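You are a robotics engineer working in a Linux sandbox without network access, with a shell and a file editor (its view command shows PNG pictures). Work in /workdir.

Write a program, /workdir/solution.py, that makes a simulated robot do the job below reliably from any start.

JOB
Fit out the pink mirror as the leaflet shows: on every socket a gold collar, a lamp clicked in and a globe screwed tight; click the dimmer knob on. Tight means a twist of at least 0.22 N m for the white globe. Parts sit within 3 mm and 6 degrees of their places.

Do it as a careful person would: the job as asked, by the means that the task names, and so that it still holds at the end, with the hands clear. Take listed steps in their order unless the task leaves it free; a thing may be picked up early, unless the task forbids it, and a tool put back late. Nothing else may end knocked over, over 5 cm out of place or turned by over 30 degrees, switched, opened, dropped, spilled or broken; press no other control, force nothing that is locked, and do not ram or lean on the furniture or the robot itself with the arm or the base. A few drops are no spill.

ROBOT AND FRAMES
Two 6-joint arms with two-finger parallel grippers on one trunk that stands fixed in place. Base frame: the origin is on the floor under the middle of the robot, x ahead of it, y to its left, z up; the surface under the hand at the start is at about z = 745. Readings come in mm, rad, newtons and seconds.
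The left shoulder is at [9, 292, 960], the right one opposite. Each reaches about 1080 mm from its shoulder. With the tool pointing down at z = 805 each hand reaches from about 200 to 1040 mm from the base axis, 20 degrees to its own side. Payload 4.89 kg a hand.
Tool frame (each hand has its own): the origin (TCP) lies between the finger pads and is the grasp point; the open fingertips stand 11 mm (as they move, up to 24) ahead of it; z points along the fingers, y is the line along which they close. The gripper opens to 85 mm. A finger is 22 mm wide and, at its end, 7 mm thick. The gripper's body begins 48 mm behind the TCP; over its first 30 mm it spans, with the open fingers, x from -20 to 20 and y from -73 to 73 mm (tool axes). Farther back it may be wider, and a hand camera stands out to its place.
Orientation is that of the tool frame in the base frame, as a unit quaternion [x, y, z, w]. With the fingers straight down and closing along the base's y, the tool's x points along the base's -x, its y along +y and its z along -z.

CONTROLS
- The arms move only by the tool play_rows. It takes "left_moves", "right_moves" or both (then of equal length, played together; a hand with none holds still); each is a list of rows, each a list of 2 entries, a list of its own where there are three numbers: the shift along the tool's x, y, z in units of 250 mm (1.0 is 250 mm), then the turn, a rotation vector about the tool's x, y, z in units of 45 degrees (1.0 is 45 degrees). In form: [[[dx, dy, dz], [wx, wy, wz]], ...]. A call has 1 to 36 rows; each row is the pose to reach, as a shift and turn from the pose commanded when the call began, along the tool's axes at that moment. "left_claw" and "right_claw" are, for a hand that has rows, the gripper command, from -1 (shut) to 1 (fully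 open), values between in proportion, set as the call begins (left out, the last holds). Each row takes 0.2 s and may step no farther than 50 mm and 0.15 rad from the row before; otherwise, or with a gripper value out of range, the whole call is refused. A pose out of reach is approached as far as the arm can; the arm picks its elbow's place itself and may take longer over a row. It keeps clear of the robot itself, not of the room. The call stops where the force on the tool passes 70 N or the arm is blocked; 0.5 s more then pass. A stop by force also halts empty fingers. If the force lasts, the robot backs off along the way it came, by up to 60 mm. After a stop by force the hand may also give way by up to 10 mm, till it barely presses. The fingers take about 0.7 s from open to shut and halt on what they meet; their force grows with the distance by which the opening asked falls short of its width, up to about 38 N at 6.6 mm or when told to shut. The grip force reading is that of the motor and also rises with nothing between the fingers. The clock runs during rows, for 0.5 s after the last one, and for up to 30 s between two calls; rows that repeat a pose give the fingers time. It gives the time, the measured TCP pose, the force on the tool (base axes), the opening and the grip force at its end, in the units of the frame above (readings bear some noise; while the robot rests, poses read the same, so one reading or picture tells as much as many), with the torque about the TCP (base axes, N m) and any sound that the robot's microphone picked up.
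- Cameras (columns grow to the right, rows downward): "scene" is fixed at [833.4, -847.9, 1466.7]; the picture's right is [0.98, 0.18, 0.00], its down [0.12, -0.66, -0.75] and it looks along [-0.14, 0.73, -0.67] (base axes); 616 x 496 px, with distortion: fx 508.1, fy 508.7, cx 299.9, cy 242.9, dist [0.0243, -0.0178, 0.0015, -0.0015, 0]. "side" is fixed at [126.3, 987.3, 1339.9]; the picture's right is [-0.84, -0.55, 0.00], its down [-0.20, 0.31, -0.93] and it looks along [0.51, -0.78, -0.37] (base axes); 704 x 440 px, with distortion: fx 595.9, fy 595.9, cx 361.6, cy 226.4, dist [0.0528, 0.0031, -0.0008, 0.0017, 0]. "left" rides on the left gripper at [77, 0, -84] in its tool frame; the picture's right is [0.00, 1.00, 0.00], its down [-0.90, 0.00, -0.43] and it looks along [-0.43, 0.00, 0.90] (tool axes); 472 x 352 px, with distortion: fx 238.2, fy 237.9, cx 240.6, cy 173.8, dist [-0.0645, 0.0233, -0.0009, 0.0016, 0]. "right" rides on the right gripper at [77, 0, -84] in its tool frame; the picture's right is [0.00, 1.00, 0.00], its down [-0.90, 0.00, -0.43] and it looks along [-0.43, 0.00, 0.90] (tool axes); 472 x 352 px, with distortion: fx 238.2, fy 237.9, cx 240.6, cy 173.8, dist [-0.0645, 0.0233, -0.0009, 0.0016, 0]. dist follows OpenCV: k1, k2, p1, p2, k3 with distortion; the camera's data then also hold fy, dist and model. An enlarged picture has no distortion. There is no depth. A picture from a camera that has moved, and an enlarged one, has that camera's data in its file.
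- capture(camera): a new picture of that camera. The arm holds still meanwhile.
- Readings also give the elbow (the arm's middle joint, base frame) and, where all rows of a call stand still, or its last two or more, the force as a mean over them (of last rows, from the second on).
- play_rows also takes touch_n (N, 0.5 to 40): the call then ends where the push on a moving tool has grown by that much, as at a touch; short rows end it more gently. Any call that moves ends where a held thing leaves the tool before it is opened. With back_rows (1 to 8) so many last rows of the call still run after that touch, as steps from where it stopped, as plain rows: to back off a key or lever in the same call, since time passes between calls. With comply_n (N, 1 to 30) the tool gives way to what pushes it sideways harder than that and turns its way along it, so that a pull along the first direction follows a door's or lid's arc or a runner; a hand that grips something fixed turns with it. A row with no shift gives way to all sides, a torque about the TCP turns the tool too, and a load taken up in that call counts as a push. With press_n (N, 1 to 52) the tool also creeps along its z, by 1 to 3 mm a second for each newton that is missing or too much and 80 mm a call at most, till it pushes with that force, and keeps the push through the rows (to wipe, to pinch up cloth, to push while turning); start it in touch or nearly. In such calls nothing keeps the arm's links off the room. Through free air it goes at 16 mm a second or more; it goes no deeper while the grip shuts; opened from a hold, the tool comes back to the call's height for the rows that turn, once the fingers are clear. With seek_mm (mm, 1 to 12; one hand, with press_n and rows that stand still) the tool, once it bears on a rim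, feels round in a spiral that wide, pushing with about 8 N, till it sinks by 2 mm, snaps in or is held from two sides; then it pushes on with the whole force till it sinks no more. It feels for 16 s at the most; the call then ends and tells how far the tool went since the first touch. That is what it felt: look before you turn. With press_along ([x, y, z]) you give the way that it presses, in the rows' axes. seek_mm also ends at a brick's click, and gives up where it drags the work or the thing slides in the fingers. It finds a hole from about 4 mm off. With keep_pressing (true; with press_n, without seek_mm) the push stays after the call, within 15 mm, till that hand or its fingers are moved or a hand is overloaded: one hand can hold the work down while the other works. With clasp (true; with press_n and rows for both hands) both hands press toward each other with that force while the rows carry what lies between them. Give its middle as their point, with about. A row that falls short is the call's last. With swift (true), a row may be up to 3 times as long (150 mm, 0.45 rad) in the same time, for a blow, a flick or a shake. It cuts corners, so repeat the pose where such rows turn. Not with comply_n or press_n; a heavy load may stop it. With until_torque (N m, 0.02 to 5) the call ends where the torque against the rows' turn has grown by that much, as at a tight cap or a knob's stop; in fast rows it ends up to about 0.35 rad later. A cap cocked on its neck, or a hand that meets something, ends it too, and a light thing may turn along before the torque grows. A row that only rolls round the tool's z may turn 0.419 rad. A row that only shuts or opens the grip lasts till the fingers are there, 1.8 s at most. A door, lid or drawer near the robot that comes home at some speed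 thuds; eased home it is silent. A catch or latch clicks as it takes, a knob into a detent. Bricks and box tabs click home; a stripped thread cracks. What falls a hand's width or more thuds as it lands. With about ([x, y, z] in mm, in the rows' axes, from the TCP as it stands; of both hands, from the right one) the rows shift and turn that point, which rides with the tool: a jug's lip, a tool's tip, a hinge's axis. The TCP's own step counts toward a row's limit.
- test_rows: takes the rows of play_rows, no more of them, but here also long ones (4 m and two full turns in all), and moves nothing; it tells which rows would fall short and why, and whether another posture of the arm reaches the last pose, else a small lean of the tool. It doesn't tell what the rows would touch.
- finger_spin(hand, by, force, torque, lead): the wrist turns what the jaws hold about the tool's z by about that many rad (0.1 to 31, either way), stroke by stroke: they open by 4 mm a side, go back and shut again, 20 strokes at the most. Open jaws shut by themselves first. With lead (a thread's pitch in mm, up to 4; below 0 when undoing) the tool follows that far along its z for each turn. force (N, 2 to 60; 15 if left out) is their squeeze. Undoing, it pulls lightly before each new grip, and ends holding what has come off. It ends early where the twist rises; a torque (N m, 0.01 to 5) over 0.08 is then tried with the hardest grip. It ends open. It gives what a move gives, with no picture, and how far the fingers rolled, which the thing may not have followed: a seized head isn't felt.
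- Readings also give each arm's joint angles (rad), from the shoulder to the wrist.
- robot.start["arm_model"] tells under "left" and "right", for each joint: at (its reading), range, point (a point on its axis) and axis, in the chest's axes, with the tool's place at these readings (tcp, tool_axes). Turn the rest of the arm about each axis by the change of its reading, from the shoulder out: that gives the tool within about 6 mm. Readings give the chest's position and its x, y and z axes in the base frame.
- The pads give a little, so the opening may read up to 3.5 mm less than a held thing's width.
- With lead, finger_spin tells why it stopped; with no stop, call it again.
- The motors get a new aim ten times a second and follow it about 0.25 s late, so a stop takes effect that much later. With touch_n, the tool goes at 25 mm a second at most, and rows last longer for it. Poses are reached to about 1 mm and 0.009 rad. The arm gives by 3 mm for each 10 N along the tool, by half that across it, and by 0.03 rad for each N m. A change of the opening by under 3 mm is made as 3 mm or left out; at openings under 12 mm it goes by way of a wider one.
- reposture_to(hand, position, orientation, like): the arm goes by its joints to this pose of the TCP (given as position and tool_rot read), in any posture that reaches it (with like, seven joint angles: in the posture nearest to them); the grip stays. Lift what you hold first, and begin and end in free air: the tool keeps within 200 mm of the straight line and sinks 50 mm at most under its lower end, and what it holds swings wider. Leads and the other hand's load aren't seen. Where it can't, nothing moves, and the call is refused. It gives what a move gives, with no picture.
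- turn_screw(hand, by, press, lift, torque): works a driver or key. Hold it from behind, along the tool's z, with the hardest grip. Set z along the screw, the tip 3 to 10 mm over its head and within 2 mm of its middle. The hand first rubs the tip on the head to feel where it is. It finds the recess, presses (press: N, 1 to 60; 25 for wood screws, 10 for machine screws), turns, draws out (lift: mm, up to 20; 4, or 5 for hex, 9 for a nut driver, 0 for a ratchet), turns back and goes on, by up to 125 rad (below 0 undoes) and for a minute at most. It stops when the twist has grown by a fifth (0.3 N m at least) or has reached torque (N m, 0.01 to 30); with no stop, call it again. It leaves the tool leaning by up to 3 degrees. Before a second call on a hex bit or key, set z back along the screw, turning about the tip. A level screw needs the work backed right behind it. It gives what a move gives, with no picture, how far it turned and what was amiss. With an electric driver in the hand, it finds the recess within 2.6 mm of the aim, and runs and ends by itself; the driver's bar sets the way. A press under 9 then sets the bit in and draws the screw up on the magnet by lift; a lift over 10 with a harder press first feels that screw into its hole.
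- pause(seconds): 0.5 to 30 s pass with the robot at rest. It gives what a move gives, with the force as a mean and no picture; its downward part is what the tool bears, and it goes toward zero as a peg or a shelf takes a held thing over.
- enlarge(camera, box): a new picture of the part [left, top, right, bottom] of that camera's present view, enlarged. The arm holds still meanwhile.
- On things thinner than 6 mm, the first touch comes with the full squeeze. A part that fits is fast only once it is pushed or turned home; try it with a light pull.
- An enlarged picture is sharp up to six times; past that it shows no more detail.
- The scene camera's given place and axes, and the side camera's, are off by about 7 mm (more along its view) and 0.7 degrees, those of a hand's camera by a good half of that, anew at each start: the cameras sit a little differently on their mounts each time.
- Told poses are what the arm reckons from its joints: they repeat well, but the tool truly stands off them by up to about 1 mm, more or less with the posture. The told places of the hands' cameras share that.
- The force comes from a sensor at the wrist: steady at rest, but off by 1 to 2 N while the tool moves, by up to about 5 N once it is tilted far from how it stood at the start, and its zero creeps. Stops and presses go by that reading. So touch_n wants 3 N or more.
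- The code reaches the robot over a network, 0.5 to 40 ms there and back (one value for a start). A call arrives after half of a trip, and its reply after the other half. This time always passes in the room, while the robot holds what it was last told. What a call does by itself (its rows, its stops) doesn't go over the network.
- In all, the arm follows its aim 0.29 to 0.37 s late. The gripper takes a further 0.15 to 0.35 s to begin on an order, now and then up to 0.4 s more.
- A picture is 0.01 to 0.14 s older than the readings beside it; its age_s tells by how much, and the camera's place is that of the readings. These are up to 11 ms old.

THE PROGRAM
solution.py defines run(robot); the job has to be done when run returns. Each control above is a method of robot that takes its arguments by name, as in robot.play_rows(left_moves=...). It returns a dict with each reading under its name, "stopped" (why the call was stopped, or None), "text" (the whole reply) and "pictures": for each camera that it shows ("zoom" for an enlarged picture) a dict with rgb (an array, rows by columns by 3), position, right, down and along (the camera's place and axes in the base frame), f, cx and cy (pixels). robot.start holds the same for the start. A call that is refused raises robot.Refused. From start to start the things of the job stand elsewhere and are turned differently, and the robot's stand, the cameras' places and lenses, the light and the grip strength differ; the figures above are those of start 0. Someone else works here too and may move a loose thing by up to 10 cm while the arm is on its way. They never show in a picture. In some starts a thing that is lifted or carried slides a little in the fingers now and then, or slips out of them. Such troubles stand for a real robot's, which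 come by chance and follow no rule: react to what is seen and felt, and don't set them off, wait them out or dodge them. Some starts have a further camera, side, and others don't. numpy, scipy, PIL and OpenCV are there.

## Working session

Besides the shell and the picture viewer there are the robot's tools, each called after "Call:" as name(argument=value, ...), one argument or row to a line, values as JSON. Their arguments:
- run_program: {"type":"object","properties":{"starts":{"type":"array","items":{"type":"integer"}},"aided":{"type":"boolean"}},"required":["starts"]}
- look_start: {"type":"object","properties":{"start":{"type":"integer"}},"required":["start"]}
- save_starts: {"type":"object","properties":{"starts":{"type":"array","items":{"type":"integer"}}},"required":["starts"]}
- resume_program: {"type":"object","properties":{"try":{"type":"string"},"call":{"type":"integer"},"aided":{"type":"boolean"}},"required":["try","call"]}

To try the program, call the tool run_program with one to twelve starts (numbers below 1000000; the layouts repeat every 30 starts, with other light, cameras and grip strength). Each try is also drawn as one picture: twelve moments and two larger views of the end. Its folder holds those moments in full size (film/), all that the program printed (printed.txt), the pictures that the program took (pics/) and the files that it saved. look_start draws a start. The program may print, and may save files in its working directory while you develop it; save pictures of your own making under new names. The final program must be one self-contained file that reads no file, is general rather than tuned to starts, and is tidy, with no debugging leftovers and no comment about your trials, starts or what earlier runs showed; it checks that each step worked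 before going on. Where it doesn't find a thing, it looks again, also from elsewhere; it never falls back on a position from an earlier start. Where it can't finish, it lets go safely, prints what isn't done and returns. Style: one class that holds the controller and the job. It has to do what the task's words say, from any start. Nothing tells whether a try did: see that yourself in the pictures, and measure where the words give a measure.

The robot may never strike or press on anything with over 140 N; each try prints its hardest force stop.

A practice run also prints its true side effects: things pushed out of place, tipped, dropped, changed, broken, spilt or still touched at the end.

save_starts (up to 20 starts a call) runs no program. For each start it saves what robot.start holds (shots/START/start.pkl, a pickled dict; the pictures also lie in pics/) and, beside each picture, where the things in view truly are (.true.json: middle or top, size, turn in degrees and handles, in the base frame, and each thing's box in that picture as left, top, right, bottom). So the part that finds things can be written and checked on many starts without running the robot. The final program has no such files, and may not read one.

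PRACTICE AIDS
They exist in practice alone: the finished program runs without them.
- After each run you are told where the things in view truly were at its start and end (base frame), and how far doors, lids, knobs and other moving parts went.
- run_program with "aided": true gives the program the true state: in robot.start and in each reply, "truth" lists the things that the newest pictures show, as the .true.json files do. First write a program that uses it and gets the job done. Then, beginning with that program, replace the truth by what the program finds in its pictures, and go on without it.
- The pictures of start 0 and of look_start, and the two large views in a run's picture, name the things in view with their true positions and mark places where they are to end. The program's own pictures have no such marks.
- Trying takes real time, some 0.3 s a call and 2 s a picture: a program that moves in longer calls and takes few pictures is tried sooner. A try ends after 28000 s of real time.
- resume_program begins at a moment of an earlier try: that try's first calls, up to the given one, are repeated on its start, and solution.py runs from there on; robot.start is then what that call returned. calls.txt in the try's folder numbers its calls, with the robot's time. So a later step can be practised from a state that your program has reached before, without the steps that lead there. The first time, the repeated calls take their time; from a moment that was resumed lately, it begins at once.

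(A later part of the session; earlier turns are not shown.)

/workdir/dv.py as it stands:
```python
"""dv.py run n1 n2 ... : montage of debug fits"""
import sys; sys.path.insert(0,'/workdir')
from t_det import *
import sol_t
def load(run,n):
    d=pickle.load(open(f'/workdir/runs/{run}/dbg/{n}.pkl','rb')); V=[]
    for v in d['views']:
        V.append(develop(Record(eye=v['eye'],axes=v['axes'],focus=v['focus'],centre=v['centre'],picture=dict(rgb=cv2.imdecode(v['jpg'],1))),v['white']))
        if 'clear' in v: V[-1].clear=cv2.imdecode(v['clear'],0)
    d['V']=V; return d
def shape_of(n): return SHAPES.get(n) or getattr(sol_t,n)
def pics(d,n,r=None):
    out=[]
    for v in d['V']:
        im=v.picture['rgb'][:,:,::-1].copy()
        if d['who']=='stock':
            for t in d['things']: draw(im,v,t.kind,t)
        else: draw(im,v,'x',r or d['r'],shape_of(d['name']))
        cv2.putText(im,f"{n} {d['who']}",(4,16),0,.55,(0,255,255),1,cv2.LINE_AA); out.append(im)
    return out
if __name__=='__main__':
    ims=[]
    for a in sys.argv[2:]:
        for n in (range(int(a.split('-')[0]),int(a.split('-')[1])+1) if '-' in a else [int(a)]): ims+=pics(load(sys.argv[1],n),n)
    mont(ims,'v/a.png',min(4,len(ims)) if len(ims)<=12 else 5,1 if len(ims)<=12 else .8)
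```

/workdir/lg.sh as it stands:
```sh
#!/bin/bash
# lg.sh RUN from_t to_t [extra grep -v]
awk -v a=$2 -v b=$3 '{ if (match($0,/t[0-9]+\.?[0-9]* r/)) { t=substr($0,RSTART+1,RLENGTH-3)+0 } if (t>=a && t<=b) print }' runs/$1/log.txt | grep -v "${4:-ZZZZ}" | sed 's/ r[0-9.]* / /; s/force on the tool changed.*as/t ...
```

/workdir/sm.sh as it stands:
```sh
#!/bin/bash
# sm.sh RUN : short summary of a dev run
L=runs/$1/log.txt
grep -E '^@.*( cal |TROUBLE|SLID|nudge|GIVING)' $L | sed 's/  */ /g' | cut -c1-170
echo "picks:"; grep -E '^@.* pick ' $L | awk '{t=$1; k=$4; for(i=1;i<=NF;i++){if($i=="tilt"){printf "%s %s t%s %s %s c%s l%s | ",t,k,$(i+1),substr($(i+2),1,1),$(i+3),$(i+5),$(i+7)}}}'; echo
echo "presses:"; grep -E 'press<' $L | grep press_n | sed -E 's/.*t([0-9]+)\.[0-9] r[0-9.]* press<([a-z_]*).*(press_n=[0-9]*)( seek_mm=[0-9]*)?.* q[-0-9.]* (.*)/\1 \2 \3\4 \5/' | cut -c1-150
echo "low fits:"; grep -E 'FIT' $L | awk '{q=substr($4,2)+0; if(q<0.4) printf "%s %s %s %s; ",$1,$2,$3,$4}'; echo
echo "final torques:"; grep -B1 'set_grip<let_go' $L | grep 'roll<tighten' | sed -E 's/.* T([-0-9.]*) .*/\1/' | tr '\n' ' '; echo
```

Call:
run_program(
  starts=[44,47,48,49,50,51,52,53,54,57,59,30],
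)

```text
start 44: the program ran to its end; ended at 1268 s after 785 calls; force stops 0; side effects: none; picture: runs/038_start44/film.png
truly, at the start (base frame, mm): pink vanity mirror middle [605.0, -90.0, 779.0], turned -90.0 degrees; gold collar middle [741.0, 190.0, 758.0], turned -54.0 degrees; gold collar middle [786.0, 285.0, 756.0], turned 61.0 degrees; gold collar middle [745.0, 121.0, 758.0], turned 29.0 degrees; gold collar middle [628.0, 268.0, 758.0], turned 155.0 degrees; gold collar middle [656.0, 183.0, 758.0], turned -90.0 degrees; gold collar middle [656.0, 111.0, 758.0], turned -90.0 degrees; yellow lamp capsule middle [601.0, 86.0, 761.0], turned 108.0 degrees; white globe middle [696.0, -279.0, 775.0], turned -119.0 degrees; yellow lamp capsule middle [585.0, 148.0, 761.0], turned 22.0 degrees; white globe middle [668.0, -357.0, 775.0], turned -156.0 degrees; yellow lamp capsule middle [577.0, 217.0, 761.0], turned 43.0 degrees; white globe middle [756.0, -430.0, 775.0], turned 72.0 degrees; yellow lamp capsule middle [458.0, 327.0, 753.0], turned -54.0 degrees; white globe middle [625.0, -290.0, 781.0], turned -90.0 degrees; yellow lamp capsule middle [434.0, 87.0, 752.0], turned 2.0 degrees
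truly, at the end (base frame, mm): pink vanity mirror middle [605.0, -91.0, 779.0], turned -90.0 degrees; gold collar middle [684.0, 24.0, 788.0], turned -64.0 degrees; gold collar middle [527.0, -206.0, 788.0], turned -9.0 degrees; gold collar middle [683.0, -206.0, 788.0], turned 14.0 degrees; gold collar middle [527.0, 24.0, 788.0], turned 126.0 degrees; gold collar middle [604.0, -206.0, 788.0], turned -114.0 degrees; gold collar middle [605.0, 23.0, 788.0], turned -96.0 degrees; yellow lamp capsule middle [527.0, 24.0, 814.0], turned 91.0 degrees; white globe middle [683.0, 24.0, 820.0], turned -174.0 degrees; yellow lamp capsule middle [683.0, -206.0, 814.0], turned -91.0 degrees; white globe middle [527.0, -206.0, 820.0], turned -170.0 degrees; yellow lamp capsule middle [527.0, -206.0, 814.0], turned 90.0 degrees; white globe middle [527.0, 24.0, 820.0], turned -158.0 degrees; yellow lamp capsule middle [605.0, 24.0, 815.0], turned -93.0 degrees; white globe middle [683.0, -206.0, 820.0], turned -16.0 degrees; yellow lamp capsule middle [683.0, 24.0, 814.0], turned 90.0 degrees
Mishap: the fingers met something beside the lamp
Mishap: the globe is not where it was
Mishap: the globe is no longer there
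The mirror is fitted out.
sim 1268.2 real 1578 mishaps 3

start 47: the program ran to its end; ended at 1252 s after 786 calls; force stops 0; side effects: none; picture: runs/038_start47/film.png
truly, at the start (base frame, mm): pink vanity mirror middle [655.0, 10.0, 779.0], turned -90.0 degrees; gold collar middle [834.0, 375.0, 758.0], turned 47.0 degrees; gold collar middle [780.0, 283.0, 758.0], turned -90.0 degrees; gold collar middle [797.0, 216.0, 758.0], turned 60.0 degrees; gold collar middle [757.0, 362.0, 758.0], turned -115.0 degrees; gold collar middle [710.0, 272.0, 758.0], turned -90.0 degrees; gold collar middle [706.0, 211.0, 758.0], turned -90.0 degrees; yellow lamp capsule middle [711.0, 404.0, 752.0], turned 90.0 degrees; white globe middle [760.0, -190.0, 781.0], turned -90.0 degrees; yellow lamp capsule middle [663.0, 246.0, 761.0], turned -71.0 degrees; white globe middle [791.0, -416.0, 766.0], turned -64.0 degrees; yellow lamp capsule middle [647.0, 329.0, 761.0], turned 178.0 degrees; white globe middle [750.0, -442.0, 766.0], turned 173.0 degrees; yellow lamp capsule middle [498.0, 324.0, 752.0], turned -159.0 degrees; white globe middle [692.0, -175.0, 775.0], turned 20.0 degrees; yellow lamp capsule middle [478.0, 263.0, 752.0], turned 108.0 degrees
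truly, at the end (base frame, mm): pink vanity mirror middle [656.0, 8.0, 779.0], turned -90.0 degrees; gold collar middle [578.0, -106.0, 788.0], turned 0.0 degrees; gold collar middle [657.0, -106.0, 788.0], turned -116.0 degrees; gold collar middle [734.0, -106.0, 788.0], turned 37.0 degrees; gold collar middle [577.0, 123.0, 788.0], turned -145.0 degrees; gold collar middle [655.0, 124.0, 788.0], turned -101.0 degrees; gold collar middle [733.0, 123.0, 788.0], turned -96.0 degrees; yellow lamp capsule middle [577.0, 123.0, 814.0], turned -90.0 degrees; white globe middle [733.0, 124.0, 820.0], turned -2.0 degrees; yellow lamp capsule middle [655.0, 123.0, 814.0], turned 90.0 degrees; white globe middle [655.0, 123.0, 820.0], turned 2.0 degrees; yellow lamp capsule middle [734.0, -106.0, 814.0], turned 89.0 degrees; white globe middle [577.0, 123.0, 820.0], turned -148.0 degrees; yellow lamp capsule middle [578.0, -107.0, 814.0], turned -91.0 degrees; white globe middle [734.0, -106.0, 820.0], turned 89.0 degrees; yellow lamp capsule middle [733.0, 124.0, 814.0], turned -89.0 degrees
The mirror is fitted out.
sim 1252.0 real 1532 mishaps 0

start 48: the program ran to its end; ended at 1280 s after 802 calls; force stops 0; side effects: none; picture: runs/038_start48/film.png
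truly, at the start (base frame, mm): pink vanity mirror middle [605.0, 60.0, 779.0], turned -90.0 degrees; gold collar middle [799.0, 418.0, 755.0], turned 77.0 degrees; gold collar middle [669.0, 431.0, 758.0], turned 89.0 degrees; gold collar middle [730.0, 261.0, 758.0], turned -90.0 degrees; gold collar middle [729.0, 453.0, 755.0], turned -77.0 degrees; gold collar middle [694.0, 342.0, 758.0], turned 117.0 degrees; gold collar middle [656.0, 261.0, 758.0], turned -90.0 degrees; yellow lamp capsule middle [639.0, 383.0, 761.0], turned 141.0 degrees; white globe middle [710.0, -140.0, 781.0], turned -90.0 degrees; yellow lamp capsule middle [604.0, 321.0, 761.0], turned -166.0 degrees; white globe middle [714.0, -298.0, 775.0], turned 46.0 degrees; yellow lamp capsule middle [594.0, 360.0, 761.0], turned 41.0 degrees; white globe middle [727.0, -385.0, 766.0], turned -158.0 degrees; yellow lamp capsule middle [437.0, 287.0, 752.0], turned 102.0 degrees; white globe middle [616.0, -147.0, 775.0], turned 11.0 degrees; yellow lamp capsule middle [552.0, 313.0, 761.0], turned 36.0 degrees
truly, at the end (base frame, mm): pink vanity mirror middle [605.0, 56.0, 779.0], turned -90.0 degrees; gold collar middle [604.0, -58.0, 788.0], turned 33.0 degrees; gold collar middle [526.0, -58.0, 788.0], turned 28.0 degrees; gold collar middle [683.0, 171.0, 788.0], turned -97.0 degrees; gold collar middle [528.0, 173.0, 788.0], turned -31.0 degrees; gold collar middle [606.0, 171.0, 788.0], turned 92.0 degrees; gold collar middle [683.0, -59.0, 788.0], turned -113.0 degrees; yellow lamp capsule middle [606.0, 171.0, 814.0], turned 90.0 degrees; white globe middle [682.0, -59.0, 820.0], turned 9.0 degrees; yellow lamp capsule middle [682.0, -59.0, 814.0], turned -90.0 degrees; white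 globe middle [606.0, 171.0, 820.0], turned -114.0 degrees; yellow lamp capsule middle [528.0, 172.0, 814.0], turned -90.0 degrees; white globe middle [528.0, 172.0, 820.0], turned -117.0 degrees; yellow lamp capsule middle [604.0, -59.0, 814.0], turned 91.0 degrees; white globe middle [604.0, -59.0, 820.0], turned 124.0 degrees; yellow lamp capsule middle [526.0, -58.0, 814.0], turned -92.0 degrees
The mirror is fitted out.
sim 1280.4 real 1641 mishaps 1

start 49: the program ran to its end; ended at 1295 s after 800 calls; force stops 0; side effects: none; picture: runs/038_start49/film.png
truly, at the start (base frame, mm): pink vanity mirror middle [705.0, 60.0, 779.0], turned -90.0 degrees; gold collar middle [893.0, 439.0, 755.0], turned 158.0 degrees; gold collar middle [827.0, 363.0, 758.0], turned 136.0 degrees; gold collar middle [830.0, 261.0, 758.0], turned -90.0 degrees; gold collar middle [764.0, 437.0, 758.0], turned -131.0 degrees; gold collar middle [721.0, 358.0, 758.0], turned -67.0 degrees; gold collar middle [730.0, 273.0, 758.0], turned 72.0 degrees; yellow lamp capsule middle [817.0, 461.0, 752.0], turned 44.0 degrees; white globe middle [844.0, -150.0, 775.0], turned 4.0 degrees; yellow lamp capsule middle [685.0, 453.0, 754.0], turned 26.0 degrees; white globe middle [729.0, -255.0, 775.0], turned -80.0 degrees; yellow lamp capsule middle [940.0, 345.0, 753.0], turned -27.0 degrees; white globe middle [788.0, -295.0, 775.0], turned 179.0 degrees; yellow lamp capsule middle [665.0, 308.0, 761.0], turned -10.0 degrees; white globe middle [725.0, -140.0, 781.0], turned -90.0 degrees; yellow lamp capsule middle [544.0, 349.0, 752.0], turned -180.0 degrees
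truly, at the end (base frame, mm): pink vanity mirror middle [706.0, 59.0, 779.0], turned -90.0 degrees; gold collar middle [629.0, -56.0, 788.0], turned 88.0 degrees; gold collar middle [706.0, 174.0, 788.0], turned 115.0 degrees; gold collar middle [785.0, 174.0, 788.0], turned -94.0 degrees; gold collar middle [785.0, -55.0, 788.0], turned -165.0 degrees; gold collar middle [706.0, -55.0, 788.0], turned -103.0 degrees; gold collar middle [627.0, 174.0, 788.0], turned 64.0 degrees; yellow lamp capsule middle [706.0, 174.0, 814.0], turned 90.0 degrees; white globe middle [784.0, -56.0, 820.0], turned -149.0 degrees; yellow lamp capsule middle [628.0, -56.0, 814.0], turned -89.0 degrees; white globe middle [628.0, -56.0, 820.0], turned -159.0 degrees; yellow lamp capsule middle [784.0, -56.0, 814.0], turned 89.0 degrees; white globe middle [628.0, 174.0, 820.0], turned -140.0 degrees; yellow lamp capsule middle [784.0, 174.0, 814.0], turned -90.0 degrees; white globe middle [784.0, 174.0, 820.0], turned 1.0 degrees; yellow lamp capsule middle [706.0, -56.0, 814.0], turned -90.0 degrees
The mirror is fitted out.
sim 1294.8 real 1587 mishaps 0

start 50: the program ran to its end; ended at 1285 s after 805 calls; force stops 0; side effects: none; picture: runs/038_start50/film.png
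truly, at the start (base frame, mm): pink vanity mirror middle [655.0, -90.0, 779.0], turned -90.0 degrees; gold collar middle [783.0, 301.0, 755.0], turned -175.0 degrees; gold collar middle [780.0, 183.0, 758.0], turned -90.0 degrees; gold collar middle [806.0, -43.0, 758.0], turned 76.0 degrees; gold collar middle [660.0, 287.0, 758.0], turned -179.0 degrees; gold collar middle [706.0, 183.0, 758.0], turned -90.0 degrees; gold collar middle [706.0, 111.0, 758.0], turned -90.0 degrees; yellow lamp capsule middle [832.0, 240.0, 761.0], turned -40.0 degrees; white globe middle [805.0, -306.0, 775.0], turned 97.0 degrees; yellow lamp capsule middle [734.0, 270.0, 761.0], turned 38.0 degrees; white globe middle [760.0, -366.0, 781.0], turned -90.0 degrees; yellow lamp capsule middle [634.0, 149.0, 761.0], turned -172.0 degrees; white globe middle [811.0, -516.0, 766.0], turned -30.0 degrees; yellow lamp capsule middle [503.0, 35.0, 752.0], turned 158.0 degrees; white globe middle [675.0, -290.0, 781.0], turned -90.0 degrees; yellow lamp capsule middle [527.0, 289.0, 761.0], turned 26.0 degrees
truly, at the end (base frame, mm): pink vanity mirror middle [654.0, -90.0, 779.0], turned -90.0 degrees; gold collar middle [576.0, -205.0, 788.0], turned -153.0 degrees; gold collar middle [654.0, -205.0, 788.0], turned -122.0 degrees; gold collar middle [732.0, -205.0, 788.0], turned 62.0 degrees; gold collar middle [577.0, 26.0, 788.0], turned 158.0 degrees; gold collar middle [655.0, 25.0, 788.0], turned -99.0 degrees; gold collar middle [733.0, 25.0, 788.0], turned -91.0 degrees; yellow lamp capsule middle [655.0, 25.0, 814.0], turned 91.0 degrees; white globe middle [576.0, -204.0, 820.0], turned -167.0 degrees; yellow lamp capsule middle [732.0, -205.0, 814.0], turned 90.0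 degrees; white globe middle [733.0, 25.0, 820.0], turned -4.0 degrees; yellow lamp capsule middle [654.0, -205.0, 814.0], turned 90.0 degrees; white globe middle [577.0, 26.0, 820.0], turned -158.0 degrees; yellow lamp capsule middle [576.0, -204.0, 814.0], turned 89.0 degrees; white globe middle [732.0, -205.0, 820.0], turned -25.0 degrees; yellow lamp capsule middle [733.0, 25.0, 814.0], turned 90.0 degrees
The mirror is fitted out.
sim 1284.6 real 1638 mishaps 0

start 51: the program ran to its end; ended at 1325 s after 840 calls; force stops 0; side effects: none; picture: runs/038_start51/film.png
truly, at the start (base frame, mm): pink vanity mirror middle [605.0, 60.0, 779.0], turned -90.0 degrees; gold collar middle [792.0, 385.0, 756.0], turned 175.0 degrees; gold collar middle [730.0, 333.0, 758.0], turned -90.0 degrees; gold collar middle [730.0, 261.0, 758.0], turned -90.0 degrees; gold collar middle [705.0, 422.0, 758.0], turned -142.0 degrees; gold collar middle [625.0, 413.0, 758.0], turned -122.0 degrees; gold collar middle [672.0, 286.0, 758.0], turned 0.0 degrees; yellow lamp capsule middle [686.0, 364.0, 761.0], turned 164.0 degrees; white globe middle [735.0, -130.0, 775.0], turned -169.0 degrees; yellow lamp capsule middle [595.0, 361.0, 761.0], turned 163.0 degrees; white globe middle [713.0, -388.0, 766.0], turned 70.0 degrees; yellow lamp capsule middle [601.0, 308.0, 761.0], turned -173.0 degrees; white globe middle [703.0, -308.0, 775.0], turned 59.0 degrees; yellow lamp capsule middle [557.0, 356.0, 761.0], turned 150.0 degrees; white globe middle [625.0, -140.0, 781.0], turned -90.0 degrees; yellow lamp capsule middle [444.0, 160.0, 752.0], turned -103.0 degrees
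truly, at the end (base frame, mm): pink vanity mirror middle [604.0, 61.0, 779.0], turned -90.0 degrees; gold collar middle [526.0, -54.0, 788.0], turned 130.0 degrees; gold collar middle [681.0, -54.0, 788.0], turned -127.0 degrees; gold collar middle [682.0, 176.0, 788.0], turned -97.0 degrees; gold collar middle [525.0, 177.0, 788.0], turned 175.0 degrees; gold collar middle [604.0, -55.0, 788.0], turned -163.0 degrees; gold collar middle [604.0, 176.0, 788.0], turned -9.0 degrees; yellow lamp capsule middle [681.0, -54.0, 814.0], turned 90.0 degrees; white globe middle [681.0, -54.0, 820.0], turned -156.0 degrees; yellow lamp capsule middle [603.0, -54.0, 814.0], turned -89.0 degrees; white globe middle [603.0, -54.0, 820.0], turned -155.0 degrees; yellow lamp capsule middle [604.0, 176.0, 814.0], turned 89.0 degrees; white globe middle [604.0, 176.0, 820.0], turned -139.0 degrees; yellow lamp capsule middle [526.0, 176.0, 814.0], turned 90.0 degrees; white globe middle [682.0, 176.0, 820.0], turned -4.0 degrees; yellow lamp capsule middle [682.0, 176.0, 814.0], turned 90.0 degrees
The mirror is fitted out.
sim 1324.9 real 1635 mishaps 0

start 52: the program ran to its end; ended at 1322 s after 839 calls; force stops 0; side effects: none; picture: runs/038_start52/film.png
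truly, at the start (base frame, mm): pink vanity mirror middle [705.0, -40.0, 779.0], turned -90.0 degrees; gold collar middle [896.0, 253.0, 755.0], turned -174.0 degrees; gold collar middle [847.0, 328.0, 758.0], turned -74.0 degrees; gold collar middle [841.0, 177.0, 758.0], turned 112.0 degrees; gold collar middle [776.0, 307.0, 758.0], turned -178.0 degrees; gold collar middle [756.0, 233.0, 758.0], turned -90.0 degrees; gold collar middle [727.0, 170.0, 758.0], turned 138.0 degrees; yellow lamp capsule middle [703.0, 299.0, 761.0], turned 178.0 degrees; white globe middle [822.0, -226.0, 775.0], turned 19.0 degrees; yellow lamp capsule middle [675.0, 233.0, 774.0], turned -90.0 degrees; white globe middle [808.0, -410.0, 775.0], turned -11.0 degrees; yellow lamp capsule middle [705.0, 247.0, 761.0], turned 70.0 degrees; white globe middle [738.0, -469.0, 766.0], turned 25.0 degrees; yellow lamp capsule middle [550.0, 287.0, 752.0], turned -167.0 degrees; white globe middle [722.0, -226.0, 775.0], turned -170.0 degrees; yellow lamp capsule middle [619.0, 183.0, 761.0], turned 72.0 degrees
truly, at the end (base frame, mm): pink vanity mirror middle [705.0, -40.0, 779.0], turned -91.0 degrees; gold collar middle [626.0, -155.0, 788.0], turned 131.0 degrees; gold collar middle [628.0, 75.0, 788.0], turned -106.0 degrees; gold collar middle [703.0, -155.0, 788.0], turned 84.0 degrees; gold collar middle [705.0, 75.0, 788.0], turned 168.0 degrees; gold collar middle [783.0, 74.0, 788.0], turned -101.0 degrees; gold collar middle [781.0, -157.0, 788.0], turned 113.0 degrees; yellow lamp capsule middle [628.0, 75.0, 814.0], turned 88.0 degrees; white globe middle [784.0, 74.0, 820.0], turned -142.0 degrees; yellow lamp capsule middle [781.0, -156.0, 814.0], turned -91.0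 degrees; white globe middle [625.0, -155.0, 820.0], turned -160.0 degrees; yellow lamp capsule middle [706.0, 75.0, 814.0], turned 87.0 degrees; white globe middle [628.0, 75.0, 820.0], turned -178.0 degrees; yellow lamp capsule middle [625.0, -155.0, 814.0], turned 91.0 degrees; white globe middle [706.0, 75.0, 820.0], turned -145.0 degrees; yellow lamp capsule middle [703.0, -155.0, 814.0], turned 89.0 degrees
The mirror is fitted out.
sim 1322.0 real 1617 mishaps 0

start 53: the program ran to its end; ended at 1292 s after 826 calls; force stops 0; side effects: none; picture: runs/038_start53/film.png
truly, at the start (base frame, mm): pink vanity mirror middle [705.0, 60.0, 779.0], turned -90.0 degrees; gold collar middle [830.0, 447.0, 756.0], turned 88.0 degrees; gold collar middle [827.0, 363.0, 758.0], turned -44.0 degrees; gold collar middle [855.0, 230.0, 758.0], turned -91.0 degrees; gold collar middle [749.0, 435.0, 758.0], turned -71.0 degrees; gold collar middle [896.0, 336.0, 755.0], turned -77.0 degrees; gold collar middle [858.0, 27.0, 758.0], turned 10.0 degrees; yellow lamp capsule middle [686.0, 458.0, 752.0], turned 51.0 degrees; white globe middle [810.0, -140.0, 781.0], turned -90.0 degrees; yellow lamp capsule middle [755.0, 381.0, 761.0], turned 51.0 degrees; white globe middle [931.0, -250.0, 767.0], turned 59.0 degrees; yellow lamp capsule middle [691.0, 311.0, 761.0], turned -44.0 degrees; white globe middle [790.0, -206.0, 775.0], turned 125.0 degrees; yellow lamp capsule middle [566.0, 416.0, 761.0], turned -114.0 degrees; white globe middle [725.0, -140.0, 781.0], turned -90.0 degrees; yellow lamp capsule middle [547.0, 220.0, 752.0], turned -175.0 degrees
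truly, at the end (base frame, mm): pink vanity mirror middle [705.0, 60.0, 779.0], turned -90.0 degrees; gold collar middle [627.0, 175.0, 788.0], turned -26.0 degrees; gold collar middle [705.0, 175.0, 788.0], turned -65.0 degrees; gold collar middle [783.0, 175.0, 788.0], turned -94.0 degrees; gold collar middle [705.0, -54.0, 788.0], turned -138.0 degrees; gold collar middle [627.0, -55.0, 788.0], turned -115.0 degrees; gold collar middle [783.0, -54.0, 788.0], turned 7.0 degrees; yellow lamp capsule middle [627.0, 175.0, 814.0], turned 89.0 degrees; white globe middle [783.0, -55.0, 820.0], turned -32.0 degrees; yellow lamp capsule middle [783.0, -55.0, 814.0], turned 91.0 degrees; white globe middle [627.0, -55.0, 820.0], turned -8.0 degrees; yellow lamp capsule middle [783.0, 175.0, 814.0], turned -91.0 degrees; white globe middle [627.0, 175.0, 820.0], turned -141.0 degrees; yellow lamp capsule middle [705.0, 175.0, 814.0], turned 89.0 degrees; white globe middle [783.0, 175.0, 820.0], turned 0.0 degrees; yellow lamp capsule middle [627.0, -55.0, 814.0], turned -89.0 degrees
Mishap: the knob has tipped in the fingers
Mishap: the knob is not where it was
The mirror is fitted out.
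sim 1292.2 real 1654 mishaps 4

start 54: the program ran to its end; ended at 1335 s after 844 calls; force stops 0; side effects: none; picture: runs/038_start54/film.png
truly, at the start (base frame, mm): pink vanity mirror middle [755.0, -40.0, 779.0], turned -90.0 degrees; gold collar middle [880.0, 305.0, 758.0], turned -90.0 degrees; gold collar middle [944.0, 299.0, 756.0], turned 32.0 degrees; gold collar middle [844.0, 150.0, 758.0], turned -68.0 degrees; gold collar middle [939.0, 213.0, 757.0], turned -64.0 degrees; gold collar middle [817.0, 231.0, 758.0], turned -92.0 degrees; gold collar middle [770.0, 163.0, 758.0], turned 6.0 degrees; yellow lamp capsule middle [734.0, 269.0, 761.0], turned 159.0 degrees; white globe middle [860.0, -240.0, 781.0], turned -90.0 degrees; yellow lamp capsule middle [725.0, 233.0, 774.0], turned -90.0 degrees; white globe middle [897.0, -298.0, 775.0], turned 11.0 degrees; yellow lamp capsule middle [725.0, 161.0, 774.0], turned -90.0 degrees; white globe middle [877.0, -461.0, 766.0], turned 150.0 degrees; yellow lamp capsule middle [565.0, 153.0, 752.0], turned 4.0 degrees; white globe middle [766.0, -221.0, 775.0], turned 5.0 degrees; yellow lamp capsule middle [634.0, 339.0, 761.0], turned 176.0 degrees
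truly, at the end (base frame, mm): pink vanity mirror middle [756.0, -41.0, 779.0], turned -90.0 degrees; gold collar middle [678.0, -156.0, 788.0], turned -157.0 degrees; gold collar middle [678.0, 74.0, 788.0], turned -14.0 degrees; gold collar middle [756.0, 73.0, 788.0], turned -21.0 degrees; gold collar middle [833.0, -157.0, 788.0], turned -121.0 degrees; gold collar middle [756.0, -156.0, 788.0], turned -117.0 degrees; gold collar middle [833.0, 74.0, 788.0], turned -3.0 degrees; yellow lamp capsule middle [756.0, 74.0, 814.0], turned 90.0 degrees; white globe middle [834.0, -156.0, 820.0], turned -37.0 degrees; yellow lamp capsule middle [834.0, 74.0, 814.0], turned -89.0 degrees; white globe middle [678.0, -156.0, 820.0], turned 172.0 degrees; yellow lamp capsule middle [756.0, -156.0, 814.0], turned -92.0 degrees; white globe middle [756.0, 74.0, 820.0], turned -174.0 degrees; yellow lamp capsule middle [834.0, -156.0, 814.0], turned 91.0 degrees; white globe middle [834.0, 74.0, 820.0], turned -171.0 degrees; yellow lamp capsule middle [678.0, -156.0, 814.0], turned 90.0 degrees
Mishap: the left hand did not get the collar
Mishap: the collar is no longer there
The mirror is fitted out.
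sim 1335.5 real 1710 mishaps 2

start 57: the program ran to its end; ended at 1240 s after 775 calls; force stops 0; side effects: none; picture: runs/038_start57/film.png
truly, at the start (base frame, mm): pink vanity mirror middle [705.0, -40.0, 779.0], turned -90.0 degrees; gold collar middle [861.0, 346.0, 757.0], turned 168.0 degrees; gold collar middle [883.0, 231.0, 758.0], turned -10.0 degrees; gold collar middle [830.0, 161.0, 758.0], turned -90.0 degrees; gold collar middle [736.0, 323.0, 758.0], turned -143.0 degrees; gold collar middle [787.0, 256.0, 758.0], turned -10.0 degrees; gold collar middle [756.0, 161.0, 758.0], turned -90.0 degrees; yellow lamp capsule middle [698.0, 222.0, 761.0], turned 4.0 degrees; white globe middle [857.0, -179.0, 775.0], turned -80.0 degrees; yellow lamp capsule middle [793.0, 388.0, 753.0], turned -71.0 degrees; white globe middle [842.0, -355.0, 775.0], turned 148.0 degrees; yellow lamp capsule middle [675.0, 161.0, 774.0], turned -90.0 degrees; white globe middle [748.0, -509.0, 766.0], turned -42.0 degrees; yellow lamp capsule middle [538.0, 223.0, 752.0], turned -7.0 degrees; white globe middle [845.0, -262.0, 775.0], turned -166.0 degrees; yellow lamp capsule middle [582.0, 310.0, 761.0], turned -28.0 degrees
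truly, at the end (base frame, mm): pink vanity mirror middle [706.0, -38.0, 779.0], turned -90.0 degrees; gold collar middle [628.0, 77.0, 788.0], turned -136.0 degrees; gold collar middle [706.0, -154.0, 788.0], turned -37.0 degrees; gold collar middle [784.0, 77.0, 788.0], turned -101.0 degrees; gold collar middle [706.0, 76.0, 788.0], turned -156.0 degrees; gold collar middle [627.0, -153.0, 788.0], turned -33.0 degrees; gold collar middle [783.0, -154.0, 788.0], turned -115.0 degrees; yellow lamp capsule middle [628.0, 77.0, 814.0], turned 89.0 degrees; white globe middle [783.0, -154.0, 820.0], turned 82.0 degrees; yellow lamp capsule middle [706.0, 77.0, 814.0], turned 91.0 degrees; white globe middle [705.0, -153.0, 820.0], turned -159.0 degrees; yellow lamp capsule middle [783.0, -154.0, 814.0], turned -92.0 degrees; white globe middle [706.0, 77.0, 820.0], turned 36.0 degrees; yellow lamp capsule middle [627.0, -153.0, 814.0], turned 88.0 degrees; white globe middle [628.0, 77.0, 820.0], turned -149.0 degrees; yellow lamp capsule middle [705.0, -153.0, 814.0], turned -90.0 degrees
The mirror is fitted out.
sim 1239.8 real 1544 mishaps 0

start 59: the program ran to its end; ended at 1305 s after 814 calls; force stops 0; side effects: none; picture: runs/038_start59/film.png
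truly, at the start (base frame, mm): pink vanity mirror middle [705.0, 10.0, 779.0], turned -90.0 degrees; gold collar middle [858.0, 374.0, 758.0], turned 104.0 degrees; gold collar middle [873.0, 274.0, 758.0], turned -136.0 degrees; gold collar middle [830.0, 211.0, 758.0], turned -90.0 degrees; gold collar middle [737.0, 345.0, 758.0], turned -40.0 degrees; gold collar middle [756.0, 283.0, 758.0], turned -90.0 degrees; gold collar middle [732.0, 207.0, 758.0], turned -101.0 degrees; yellow lamp capsule middle [801.0, 287.0, 761.0], turned 102.0 degrees; white globe middle [810.0, -190.0, 781.0], turned -90.0 degrees; yellow lamp capsule middle [700.0, 274.0, 761.0], turned -163.0 degrees; white globe middle [796.0, -410.0, 766.0], turned -146.0 degrees; yellow lamp capsule middle [675.0, 211.0, 774.0], turned -90.0 degrees; white globe middle [867.0, -437.0, 766.0], turned -60.0 degrees; yellow lamp capsule middle [642.0, 181.0, 761.0], turned -93.0 degrees; white globe middle [725.0, -190.0, 781.0], turned -90.0 degrees; yellow lamp capsule middle [650.0, 345.0, 761.0], turned 140.0 degrees
truly, at the end (base frame, mm): pink vanity mirror middle [705.0, 11.0, 779.0], turned -90.0 degrees; gold collar middle [704.0, -104.0, 788.0], turned 65.0 degrees; gold collar middle [783.0, 126.0, 788.0], turned -143.0 degrees; gold collar middle [782.0, -104.0, 788.0], turned -111.0 degrees; gold collar middle [627.0, 127.0, 788.0], turned -70.0 degrees; gold collar middle [625.0, -103.0, 788.0], turned -118.0 degrees; gold collar middle [705.0, 127.0, 788.0], turned -110.0 degrees; yellow lamp capsule middle [704.0, -104.0, 814.0], turned 90.0 degrees; white globe middle [782.0, -104.0, 820.0], turned 10.0 degrees; yellow lamp capsule middle [705.0, 126.0, 814.0], turned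 92.0 degrees; white globe middle [627.0, 127.0, 820.0], turned -116.0 degrees; yellow lamp capsule middle [782.0, -104.0, 814.0], turned -90.0 degrees; white globe middle [704.0, -104.0, 820.0], turned 18.0 degrees; yellow lamp capsule middle [626.0, -103.0, 814.0], turned -90.0 degrees; white globe middle [783.0, 126.0, 820.0], turned 24.0 degrees; yellow lamp capsule middle [627.0, 127.0, 814.0], turned -90.0 degrees
Mishap: the right hand did not get the lamp
The mirror is fitted out.
sim 1304.5 real 1708 mishaps 1

start 30: the program ran to its end; ended at 1320 s after 831 calls; force stops 0; side effects: none; picture: runs/038_start30/film.png
truly, at the start (base frame, mm): pink vanity mirror middle [755.0, -40.0, 779.0], turned -90.0 degrees; gold collar middle [919.0, 333.0, 758.0], turned -170.0 degrees; gold collar middle [919.0, 240.0, 758.0], turned 84.0 degrees; gold collar middle [880.0, 161.0, 758.0], turned -90.0 degrees; gold collar middle [806.0, 305.0, 758.0], turned -90.0 degrees; gold collar middle [806.0, 233.0, 758.0], turned -90.0 degrees; gold collar middle [780.0, 150.0, 758.0], turned 141.0 degrees; yellow lamp capsule middle [855.0, 271.0, 761.0], turned -19.0 degrees; white globe middle [898.0, -241.0, 775.0], turned -172.0 degrees; yellow lamp capsule middle [747.0, 268.0, 761.0], turned -56.0 degrees; white globe middle [863.0, -339.0, 775.0], turned -94.0 degrees; yellow lamp capsule middle [727.0, 143.0, 761.0], turned 53.0 degrees; white globe middle [879.0, -467.0, 766.0], turned -59.0 degrees; yellow lamp capsule middle [643.0, 244.0, 761.0], turned 15.0 degrees; white globe middle [775.0, -240.0, 781.0], turned -90.0 degrees; yellow lamp capsule middle [586.0, 124.0, 752.0], turned 160.0 degrees
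truly, at the end (base frame, mm): pink vanity mirror middle [756.0, -38.0, 779.0], turned -90.0 degrees; gold collar middle [757.0, 77.0, 788.0], turned 164.0 degrees; gold collar middle [755.0, -153.0, 788.0], turned 59.0 degrees; gold collar middle [835.0, 77.0, 788.0], turned -99.0 degrees; gold collar middle [679.0, 77.0, 788.0], turned -104.0 degrees; gold collar middle [678.0, -153.0, 788.0], turned -118.0 degrees; gold collar middle [833.0, -154.0, 788.0], turned 136.0 degrees; yellow lamp capsule middle [834.0, -153.0, 814.0], turned 89.0 degrees; white globe middle [835.0, 77.0, 820.0], turned -143.0 degrees; yellow lamp capsule middle [756.0, -153.0, 814.0], turned 91.0 degrees; white globe middle [757.0, 77.0, 820.0], turned -138.0 degrees; yellow lamp capsule middle [678.0, -153.0, 814.0], turned 91.0 degrees; white globe middle [756.0, -153.0, 820.0], turned -160.0 degrees; yellow lamp capsule middle [757.0, 77.0, 814.0], turned -92.0 degrees; white globe middle [834.0, -153.0, 820.0], turned -24.0 degrees; yellow lamp capsule middle [835.0, 77.0, 814.0], turned -92.0 degrees
The mirror is fitted out.
sim 1320.3 real 1692 mishaps 0
```

```bash
cd /workdir; for r in 44 48 53 54 59; do echo "== $r"; ./sm.sh 038_start$r | grep -v -E ' cal |^picks|^@t[0-9]+ collar|press_n=25  \[.heard: snap|^presses|^low fits|^final'; done
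```

```text
== 44
@t510 r657 TROUBLE RuntimeError the fingers met something beside the lamp
@t652 r821 TROUBLE RuntimeError the globe is not where it was
@t757 r935 TROUBLE RuntimeError the globe is no longer there
338 click_in press_n=30 seek_mm=4 row 12 (right hand): it sank and bears again, or is held from tw ['the right tool went since the first touch: [-1.0,
FIT49 has_slid lamp q0.34; FIT92 pick globe q0.07; 
0.43 0.36 0.36 0.36 0.4 0.39 
== 48
360 click_in press_n=30 seek_mm=4 row 12 (right hand): it sank and bears again, or is held from tw ['the right tool went since the first touch: [1.1, 
441 click_in press_n=30 seek_mm=4 row 12 (right hand): it sank and bears again, or is held from tw ['the right tool went since the first touch: [-0.6,
499 click_in press_n=30 seek_mm=4 row 12 (right hand): it sank and bears again, or is held from tw ['the right tool went since the first touch: [-0.9,
629 click_in press_n=30 seek_mm=4 row 12 (left hand): it sank and bears again, or is held from two ['the left tool went since the first touch: [-0.4, 
FIT83 has_slid lamp q0.38; 
0.36 0.43 0.39 0.37 0.48 0.41 
== 53
@t1224 r1534 SLID
@t1244 r1586 SLID
@t1244 r1586 TROUBLE RuntimeError the knob has tipped in the fingers
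@t1260 r1604 TROUBLE RuntimeError the knob is not where it was
@t1277 r1623 SLID
328 click_in press_n=30 seek_mm=4 row 12 (right hand): it sank and bears again, or is held from tw ['the right tool went since the first touch: [-1.1,
1202 click_in press_n=25  
1218 click_in press_n=30 seek_mm=4 row 12 (right hand): it sank and bears again, or is held from tw ['the right tool went since the first touch: [0.7,
1231 click_in press_n=25  
1237 click_in press_n=30 seek_mm=4 row 12 (right hand): it sank and bears again, or is held from tw ['the right tool went since the first touch: [-0.6
FIT90 has_slid lamp q0.39; FIT124 pick globe q0.38; FIT139 pick knob q0.32; FIT141 pick knob q0.33; 
0.38 0.42 0.36 0.36 0.39 0.37 
== 54
@t151 r211 TROUBLE RuntimeError the left hand did not get the collar
@t181 r254 TROUBLE RuntimeError the collar is no longer there
@t605 r793 nudge left lamp [700. 222.9 761. ]
@t614 r804 nudged True [ 0. -25. 0.]
366 click_in press_n=30 seek_mm=4 row 12 (right hand): it sank and bears again, or is held from tw ['the right tool went since the first touch: [-0.1,
422 click_in press_n=30 seek_mm=4 row 12 (left hand): it sank and bears again, or is held from two ['the left tool went since the first touch: [1.7, 0
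591 click_in press_n=30 seek_mm=4 row 12 (right hand): it sank and bears again, or is held from tw ['the right tool went since the first touch: [0.1, 
660 click_in press_n=30 seek_mm=4 row 12 (right hand): it sank and bears again, or is held from tw ['the right tool went since the first touch: [-1.1,

0.37 0.44 0.47 0.4 0.37 0.36 
== 59
@t530 r706 TROUBLE RuntimeError the right hand did not get the lamp
454 click_in press_n=30 seek_mm=4 row 12 (right hand): it sank and bears again, or is held from tw ['the right tool went since the first touch: [0.6, 
506 click_in press_n=30 seek_mm=4 row 12 (left hand): it sank and bears again, or is held from two ['the left tool went since the first touch: [0.1, 0

0.38 0.42 0.39 0.39 0.48 0.37 
```

```bash
cd /workdir && W=230 ./lg.sh 038_start53 1180 1300 | grep -v -E 'park<|look_down'
```

```text
 STOCK130 k[ 595 -226 761] 0 q0.52
@t1187 pick knob [ 595.4 -225.8 761.2] tilt 0 right fit cost -0.3 lean 0 open 38 place 6
 #765 t1189.2 travel<pick r n6 claw=-0.11 p[594.4 -226.8 826.6] F[0.4 0.5 -0.3] T0.02 w38.4/0 q-0.15 
 FIT131 pick knob q0.68 d[ 0.1 0.1 -0. ] tilt0.1
 #767 t1191.8 feel<pick r n10 touch_n=5 p[595.5 -226.3 780.5] F[0.8 0.4 -0.7] T0.02 w38.4/0 q-0.15 
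 #768 t1193.0 set_grip<close_on r n1 claw=-1.0 p[595.5 -226.4 780.5] F[0.5 0.3 -0.2] T0.01 w24.3/30 q-0.15 
 #769 t1193.8 pick<pick r n1 p[595.7 -225.7 825.7] F[0.5 0.7 -0.5] T0.0 w24.3/29 q-0.15 
@t1194 held right [-0.2 0. 27.3] axis [ 0. -0.2 -57.3] blade -165
@t1194 install right 6 ck 1193.8
 #770 t1196.6 travel<hover r n11 p[633.0 73.2 906.7] F[0.0 0.1 -1.1] T0.01 w24.3/30 q-0.18 
 FIT132 hover SHAFT q0.61 d[-3.2 -0.7 -0. ] tilt0.0
 FIT133 has_slid knob q0.75 d[-0.3 1.2 -0.1] tilt0.3
@t1197 held right [-0.8 1.1 27.2] axis [ -0. 0.1 -57.3] blade -165
 #773 t1198.2 settle<line_up r n5 p[616.6 58.6 827.2] F[0.7 0.2 -0.5] T0.02 w24.3/30 q-0.18 
@t1198 middle [616.7 60.3 795.5] off [-1.6 -0.3 -0. ]
 short 15.5
 #774 t1199.9 feel<lower r n10 touch_n=5 p[616.3 58.6 822.0] F[0.1 0.2 0.5] T0.02 w24.3/30 q-0.18 row 6 (right) touch 
 short 10.3
 #775 t1202.9 press<click_in r n12 press_n=25 p[618.0 60.2 811.6] F[1.0 2.2 15.4] T0.01 w24.3/30 q-0.18 
 #776 t1203.7 press<click_in r n1 p[618.0 60.2 811.5] F[2.8 3.4 8.1] T0.01 w24.3/30 q-0.18 
 #777 t1218.4 press<click_in r n12 press_n=30 seek_mm=4 p[618.8 60.6 808.4] F[1.1 0.3 1.9] T0.01 w24.3/30 q-0.17 row 12 (right hand): it sank and bears again or is held from tw ['the right tool went since the first touch: [0.7 0.5
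 #778 t1219.2 press<click_in r n1 p[618.8 60.6 808.4] F[0.6 0.5 1.1] T0.01 w24.3/30 q-0.17 
 short -3.3
 #779 t1221.5 feel<click_in r n8 touch_n=5 p[619.1 60.6 813.8] F[0.0 0.1 -0.8] T0.0 w24.3/30 q-0.17 row 8 (right) touch 
 #780 t1222.3 install<install r n1 p[619.7 60.4 858.2] F[0.9 0.3 -0.8] T0.01 w24.3/29 q-0.17 
 #781 t1224.5 travel<hover r n8 p[625.7 80.0 909.0] F[1.0 -0.7 0.1] T0.02 w24.3/29 q-0.67 
 FIT134 hover SHAFT q0.60 d[-0.5 0.4 0. ] tilt0.0
 FIT135 has_slid knob q0.67 d[0.6 0.6 3.2] tilt7.8
@t1224 held right [-1.5 0.8 23.7] axis [ 7.7 -0.1 -56.8] blade -165
@t1224 SLID
 #784 t1226.1 settle<line_up r n5 p[619.9 62.2 823.0] F[0.5 0.2 0.1] T0.0 w24.3/30 q-0.65 
@t1226 middle [617.9 61.1 795.5] off [-0.2 0.2 0. ]
 short 14.8
 #785 t1228.5 feel<lower r n9 touch_n=5 p[619.8 62.5 809.1] F[-0.1 -0.8 0.6] T-0.01 w24.3/30 q-0.65 row 9 (right) touch 
 short 0.9
 #786 t1231.5 press<click_in r n12 press_n=25 p[619.8 62.6 808.9] F[-6.3 -5.7 25.2] T-0.02 w24.3/29 q-0.65 
 #787 t1232.3 press<click_in r n1 p[619.9 62.7 809.0] F[-2.6 -2.8 10.6] T-0.01 w24.3/30 q-0.65 
 #788 t1237.7 press<click_in r n12 press_n=30 seek_mm=4 p[619.3 61.8 809.0] F[0.1 -0.5 1.2] T-0.03 w24.3/30 q-0.65 row 12 (right hand): it sank and bears again or is held from tw ['the right tool went since the first touch: [-0.6 
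 #789 t1238.5 press<click_in r n1 p[619.3 61.8 809.0] F[0.2 -0.2 0.1] T-0.02 w24.3/30 q-0.65 
 short 0.8
 #790 t1240.7 feel<click_in r n8 touch_n=5 p[619.3 61.8 815.5] F[0.4 -0.6 -0.2] T-0.02 w24.3/29 q-0.65 
 #791 t1241.5 install<install r n1 p[619.9 61.5 861.7] F[0.8 0.2 0.1] T-0.01 w24.3/30 q-0.65 
 #792 t1244.3 travel<hover r n11 p[637.8 65.0 909.7] F[0.8 -0.6 0.1] T0.01 w24.3/30 q0.31 
 FIT136 hover SHAFT q0.57 d[-0.1 0.4 0. ] tilt0.0
 FIT137 has_slid knob q0.65 d[-4.4 -1. 8.6] tilt20.8
@t1244 held right [ 3. 0.8 14.8] axis [ 27.4 -0.1 -50.3] blade -163
@t1244 SLID
@t1244 TROUBLE RuntimeError the knob has tipped in the fingers
 #795 t1246.5 travel<set_down r n8 p[519.4 67.0 816.4] F[-0.5 -0.9 -0.2] T-0.04 w24.3/30 q-0.15 
 #796 t1249.4 feel<set_down r n15 touch_n=5 p[520.9 67.6 771.4] F[-0.6 -0.9 1.2] T-0.03 w24.3/30 q-0.15 row 12 (right) touch 
 #797 t1250.2 set_down<free_hands r n1 p[520.9 67.6 771.4] F[-0.4 -0.7 -0.3] T-0.03 w24.3/30 q-0.15 
 #798 t1251.4 set_grip<let_go r n1 claw=-0.12 p[519.9 67.2 771.4] F[0.1 -1.2 -0.7] T-0.06 w37.2/0 q-0.16 
 #799 t1252.4 let_go<set_down r n2 p[535.4 82.6 810.7] F[-0.2 -1.3 -0.9] T-0.07 w37.2/0 q-0.15 
@t1252 fit_one knob vacant [6] known 1 ck 1252.4
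 STOCK138 k[516 60 754] 16 q0.50
@t1257 pick knob [516.1 60. 754.1] tilt 16 right fit cost 0.7 lean 16 open 38 place 6
 #804 t1260.0 travel<pick r n10 claw=-0.11 p[498.6 54.1 818.9] F[0.9 0.6 0.4] T0.02 w38.4/0 q0.38 
 FIT139 pick knob q0.32 d[ 1.1 1.1 -0. ] tilt0.2
@t1260 TROUBLE RuntimeError the knob is not where it was
 #806 t1261.3 set_grip<let_go r n1 claw=0.21 p[498.6 54.1 818.8] F[1.0 0.6 0.3] T0.01 w51.6/0 q0.38 
 #807 t1262.3 let_go<free_hands r n2 p[486.8 49.8 861.8] F[0.6 1.0 -0.3] T-0.03 w51.6/0 q0.39 
@t1262 fit_one knob vacant [6] known 1 ck 1262.3
 STOCK140 k[516 61 753] 16 q0.48
@t1267 pick knob [515.8 61. 753.5] tilt 16 right fit cost 2.7 lean 16 open 38 place 6
 #812 t1270.1 travel<pick r n10 claw=-0.11 p[503.6 46.5 819.8] F[1.0 0.8 -0.3] T0.05 w37.5/0 q-0.20 
 FIT141 pick knob q0.33 d[-1.8 -2.3 -0. ] tilt0.0
 #814 t1272.7 feel<pick r n10 touch_n=5 p[509.2 55.1 774.7] F[0.9 0.4 -0.2] T0.04 w37.5/0 q-0.19 
 #815 t1273.9 set_grip<close_on r n1 claw=-1.0 p[509.3 55.1 774.9] F[1.1 0.4 0.5] T0.06 w24.9/30 q-0.19 
 #816 t1274.7 pick<pick r n1 p[509.9 54.2 820.0] F[1.3 0.9 -0.4] T0.03 w24.9/30 q-0.19 
@t1275 held right [ 0.3 -0. 30.2] axis [ -0.1 0. -57.3] blade -14
@t1275 install right 6 ck 1274.7
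 #817 t1277.0 travel<hover r n8 p[624.6 79.3 909.0] F[0.3 0.1 0.1] T0.01 w24.9/30 q-0.67 
 FIT142 hover SHAFT q0.49 d[-0.4 -0.2 0. ] tilt0.0
 FIT143 has_slid knob q0.64 d[-1.1 -0.5 -0.9] tilt16.8
@t1277 held right [ 1.1 0.9 30.9] axis [-16.6 0.1 -54.8] blade -15
@t1277 SLID
 #820 t1278.8 settle<line_up r n6 p[615.8 53.1 829.1] F[1.0 1.1 -0.3] T0.06 w24.9/30 q-0.74 
@t1279 middle [617.6 60.9 795.5] off [-0.2 -0.1 0. ]
 short 14.7
 #821 t1281.4 feel<lower r n9 touch_n=5 p[616.0 53.0 815.0] F[0.7 1.1 0.5] T0.02 w24.9/30 q-0.74 row 9 (right) touch 
 short 0.6
 #822 t1284.4 press<click_in r n12 press_n=25 p[616.4 53.5 811.5] F[-4.4 -2.8 24.6] T0.09 w24.9/30 q-0.74 ['heard: snap']
 #823 t1285.2 press<click_in r n1 p[616.4 53.5 811.5] F[0.2 1.8 12.8] T0.07 w24.9/30 q-0.74 
 #824 t1286.8 set_grip<let_go r n1 claw=-0.11 p[616.3 53.5 811.5] F[1.2 0.5 -1.2] T0.07 w38.4/0 q-0.74 
 #825 t1287.8 let_go<click_in r n2 p[610.9 40.5 848.2] F[1.6 1.2 -0.5] T0.05 w38.4/0 q-0.75 
@t1288 DONE
 #826 t1292.2 park r n19 p[449.5 -740.0 957.9] F[0.6 0.5 -0.3] T0.02 w38.4/0 q-0.27 
```

```bash
cd /workdir && python3 dv.py 038_start53 131-143
```

```text
(no output)
```

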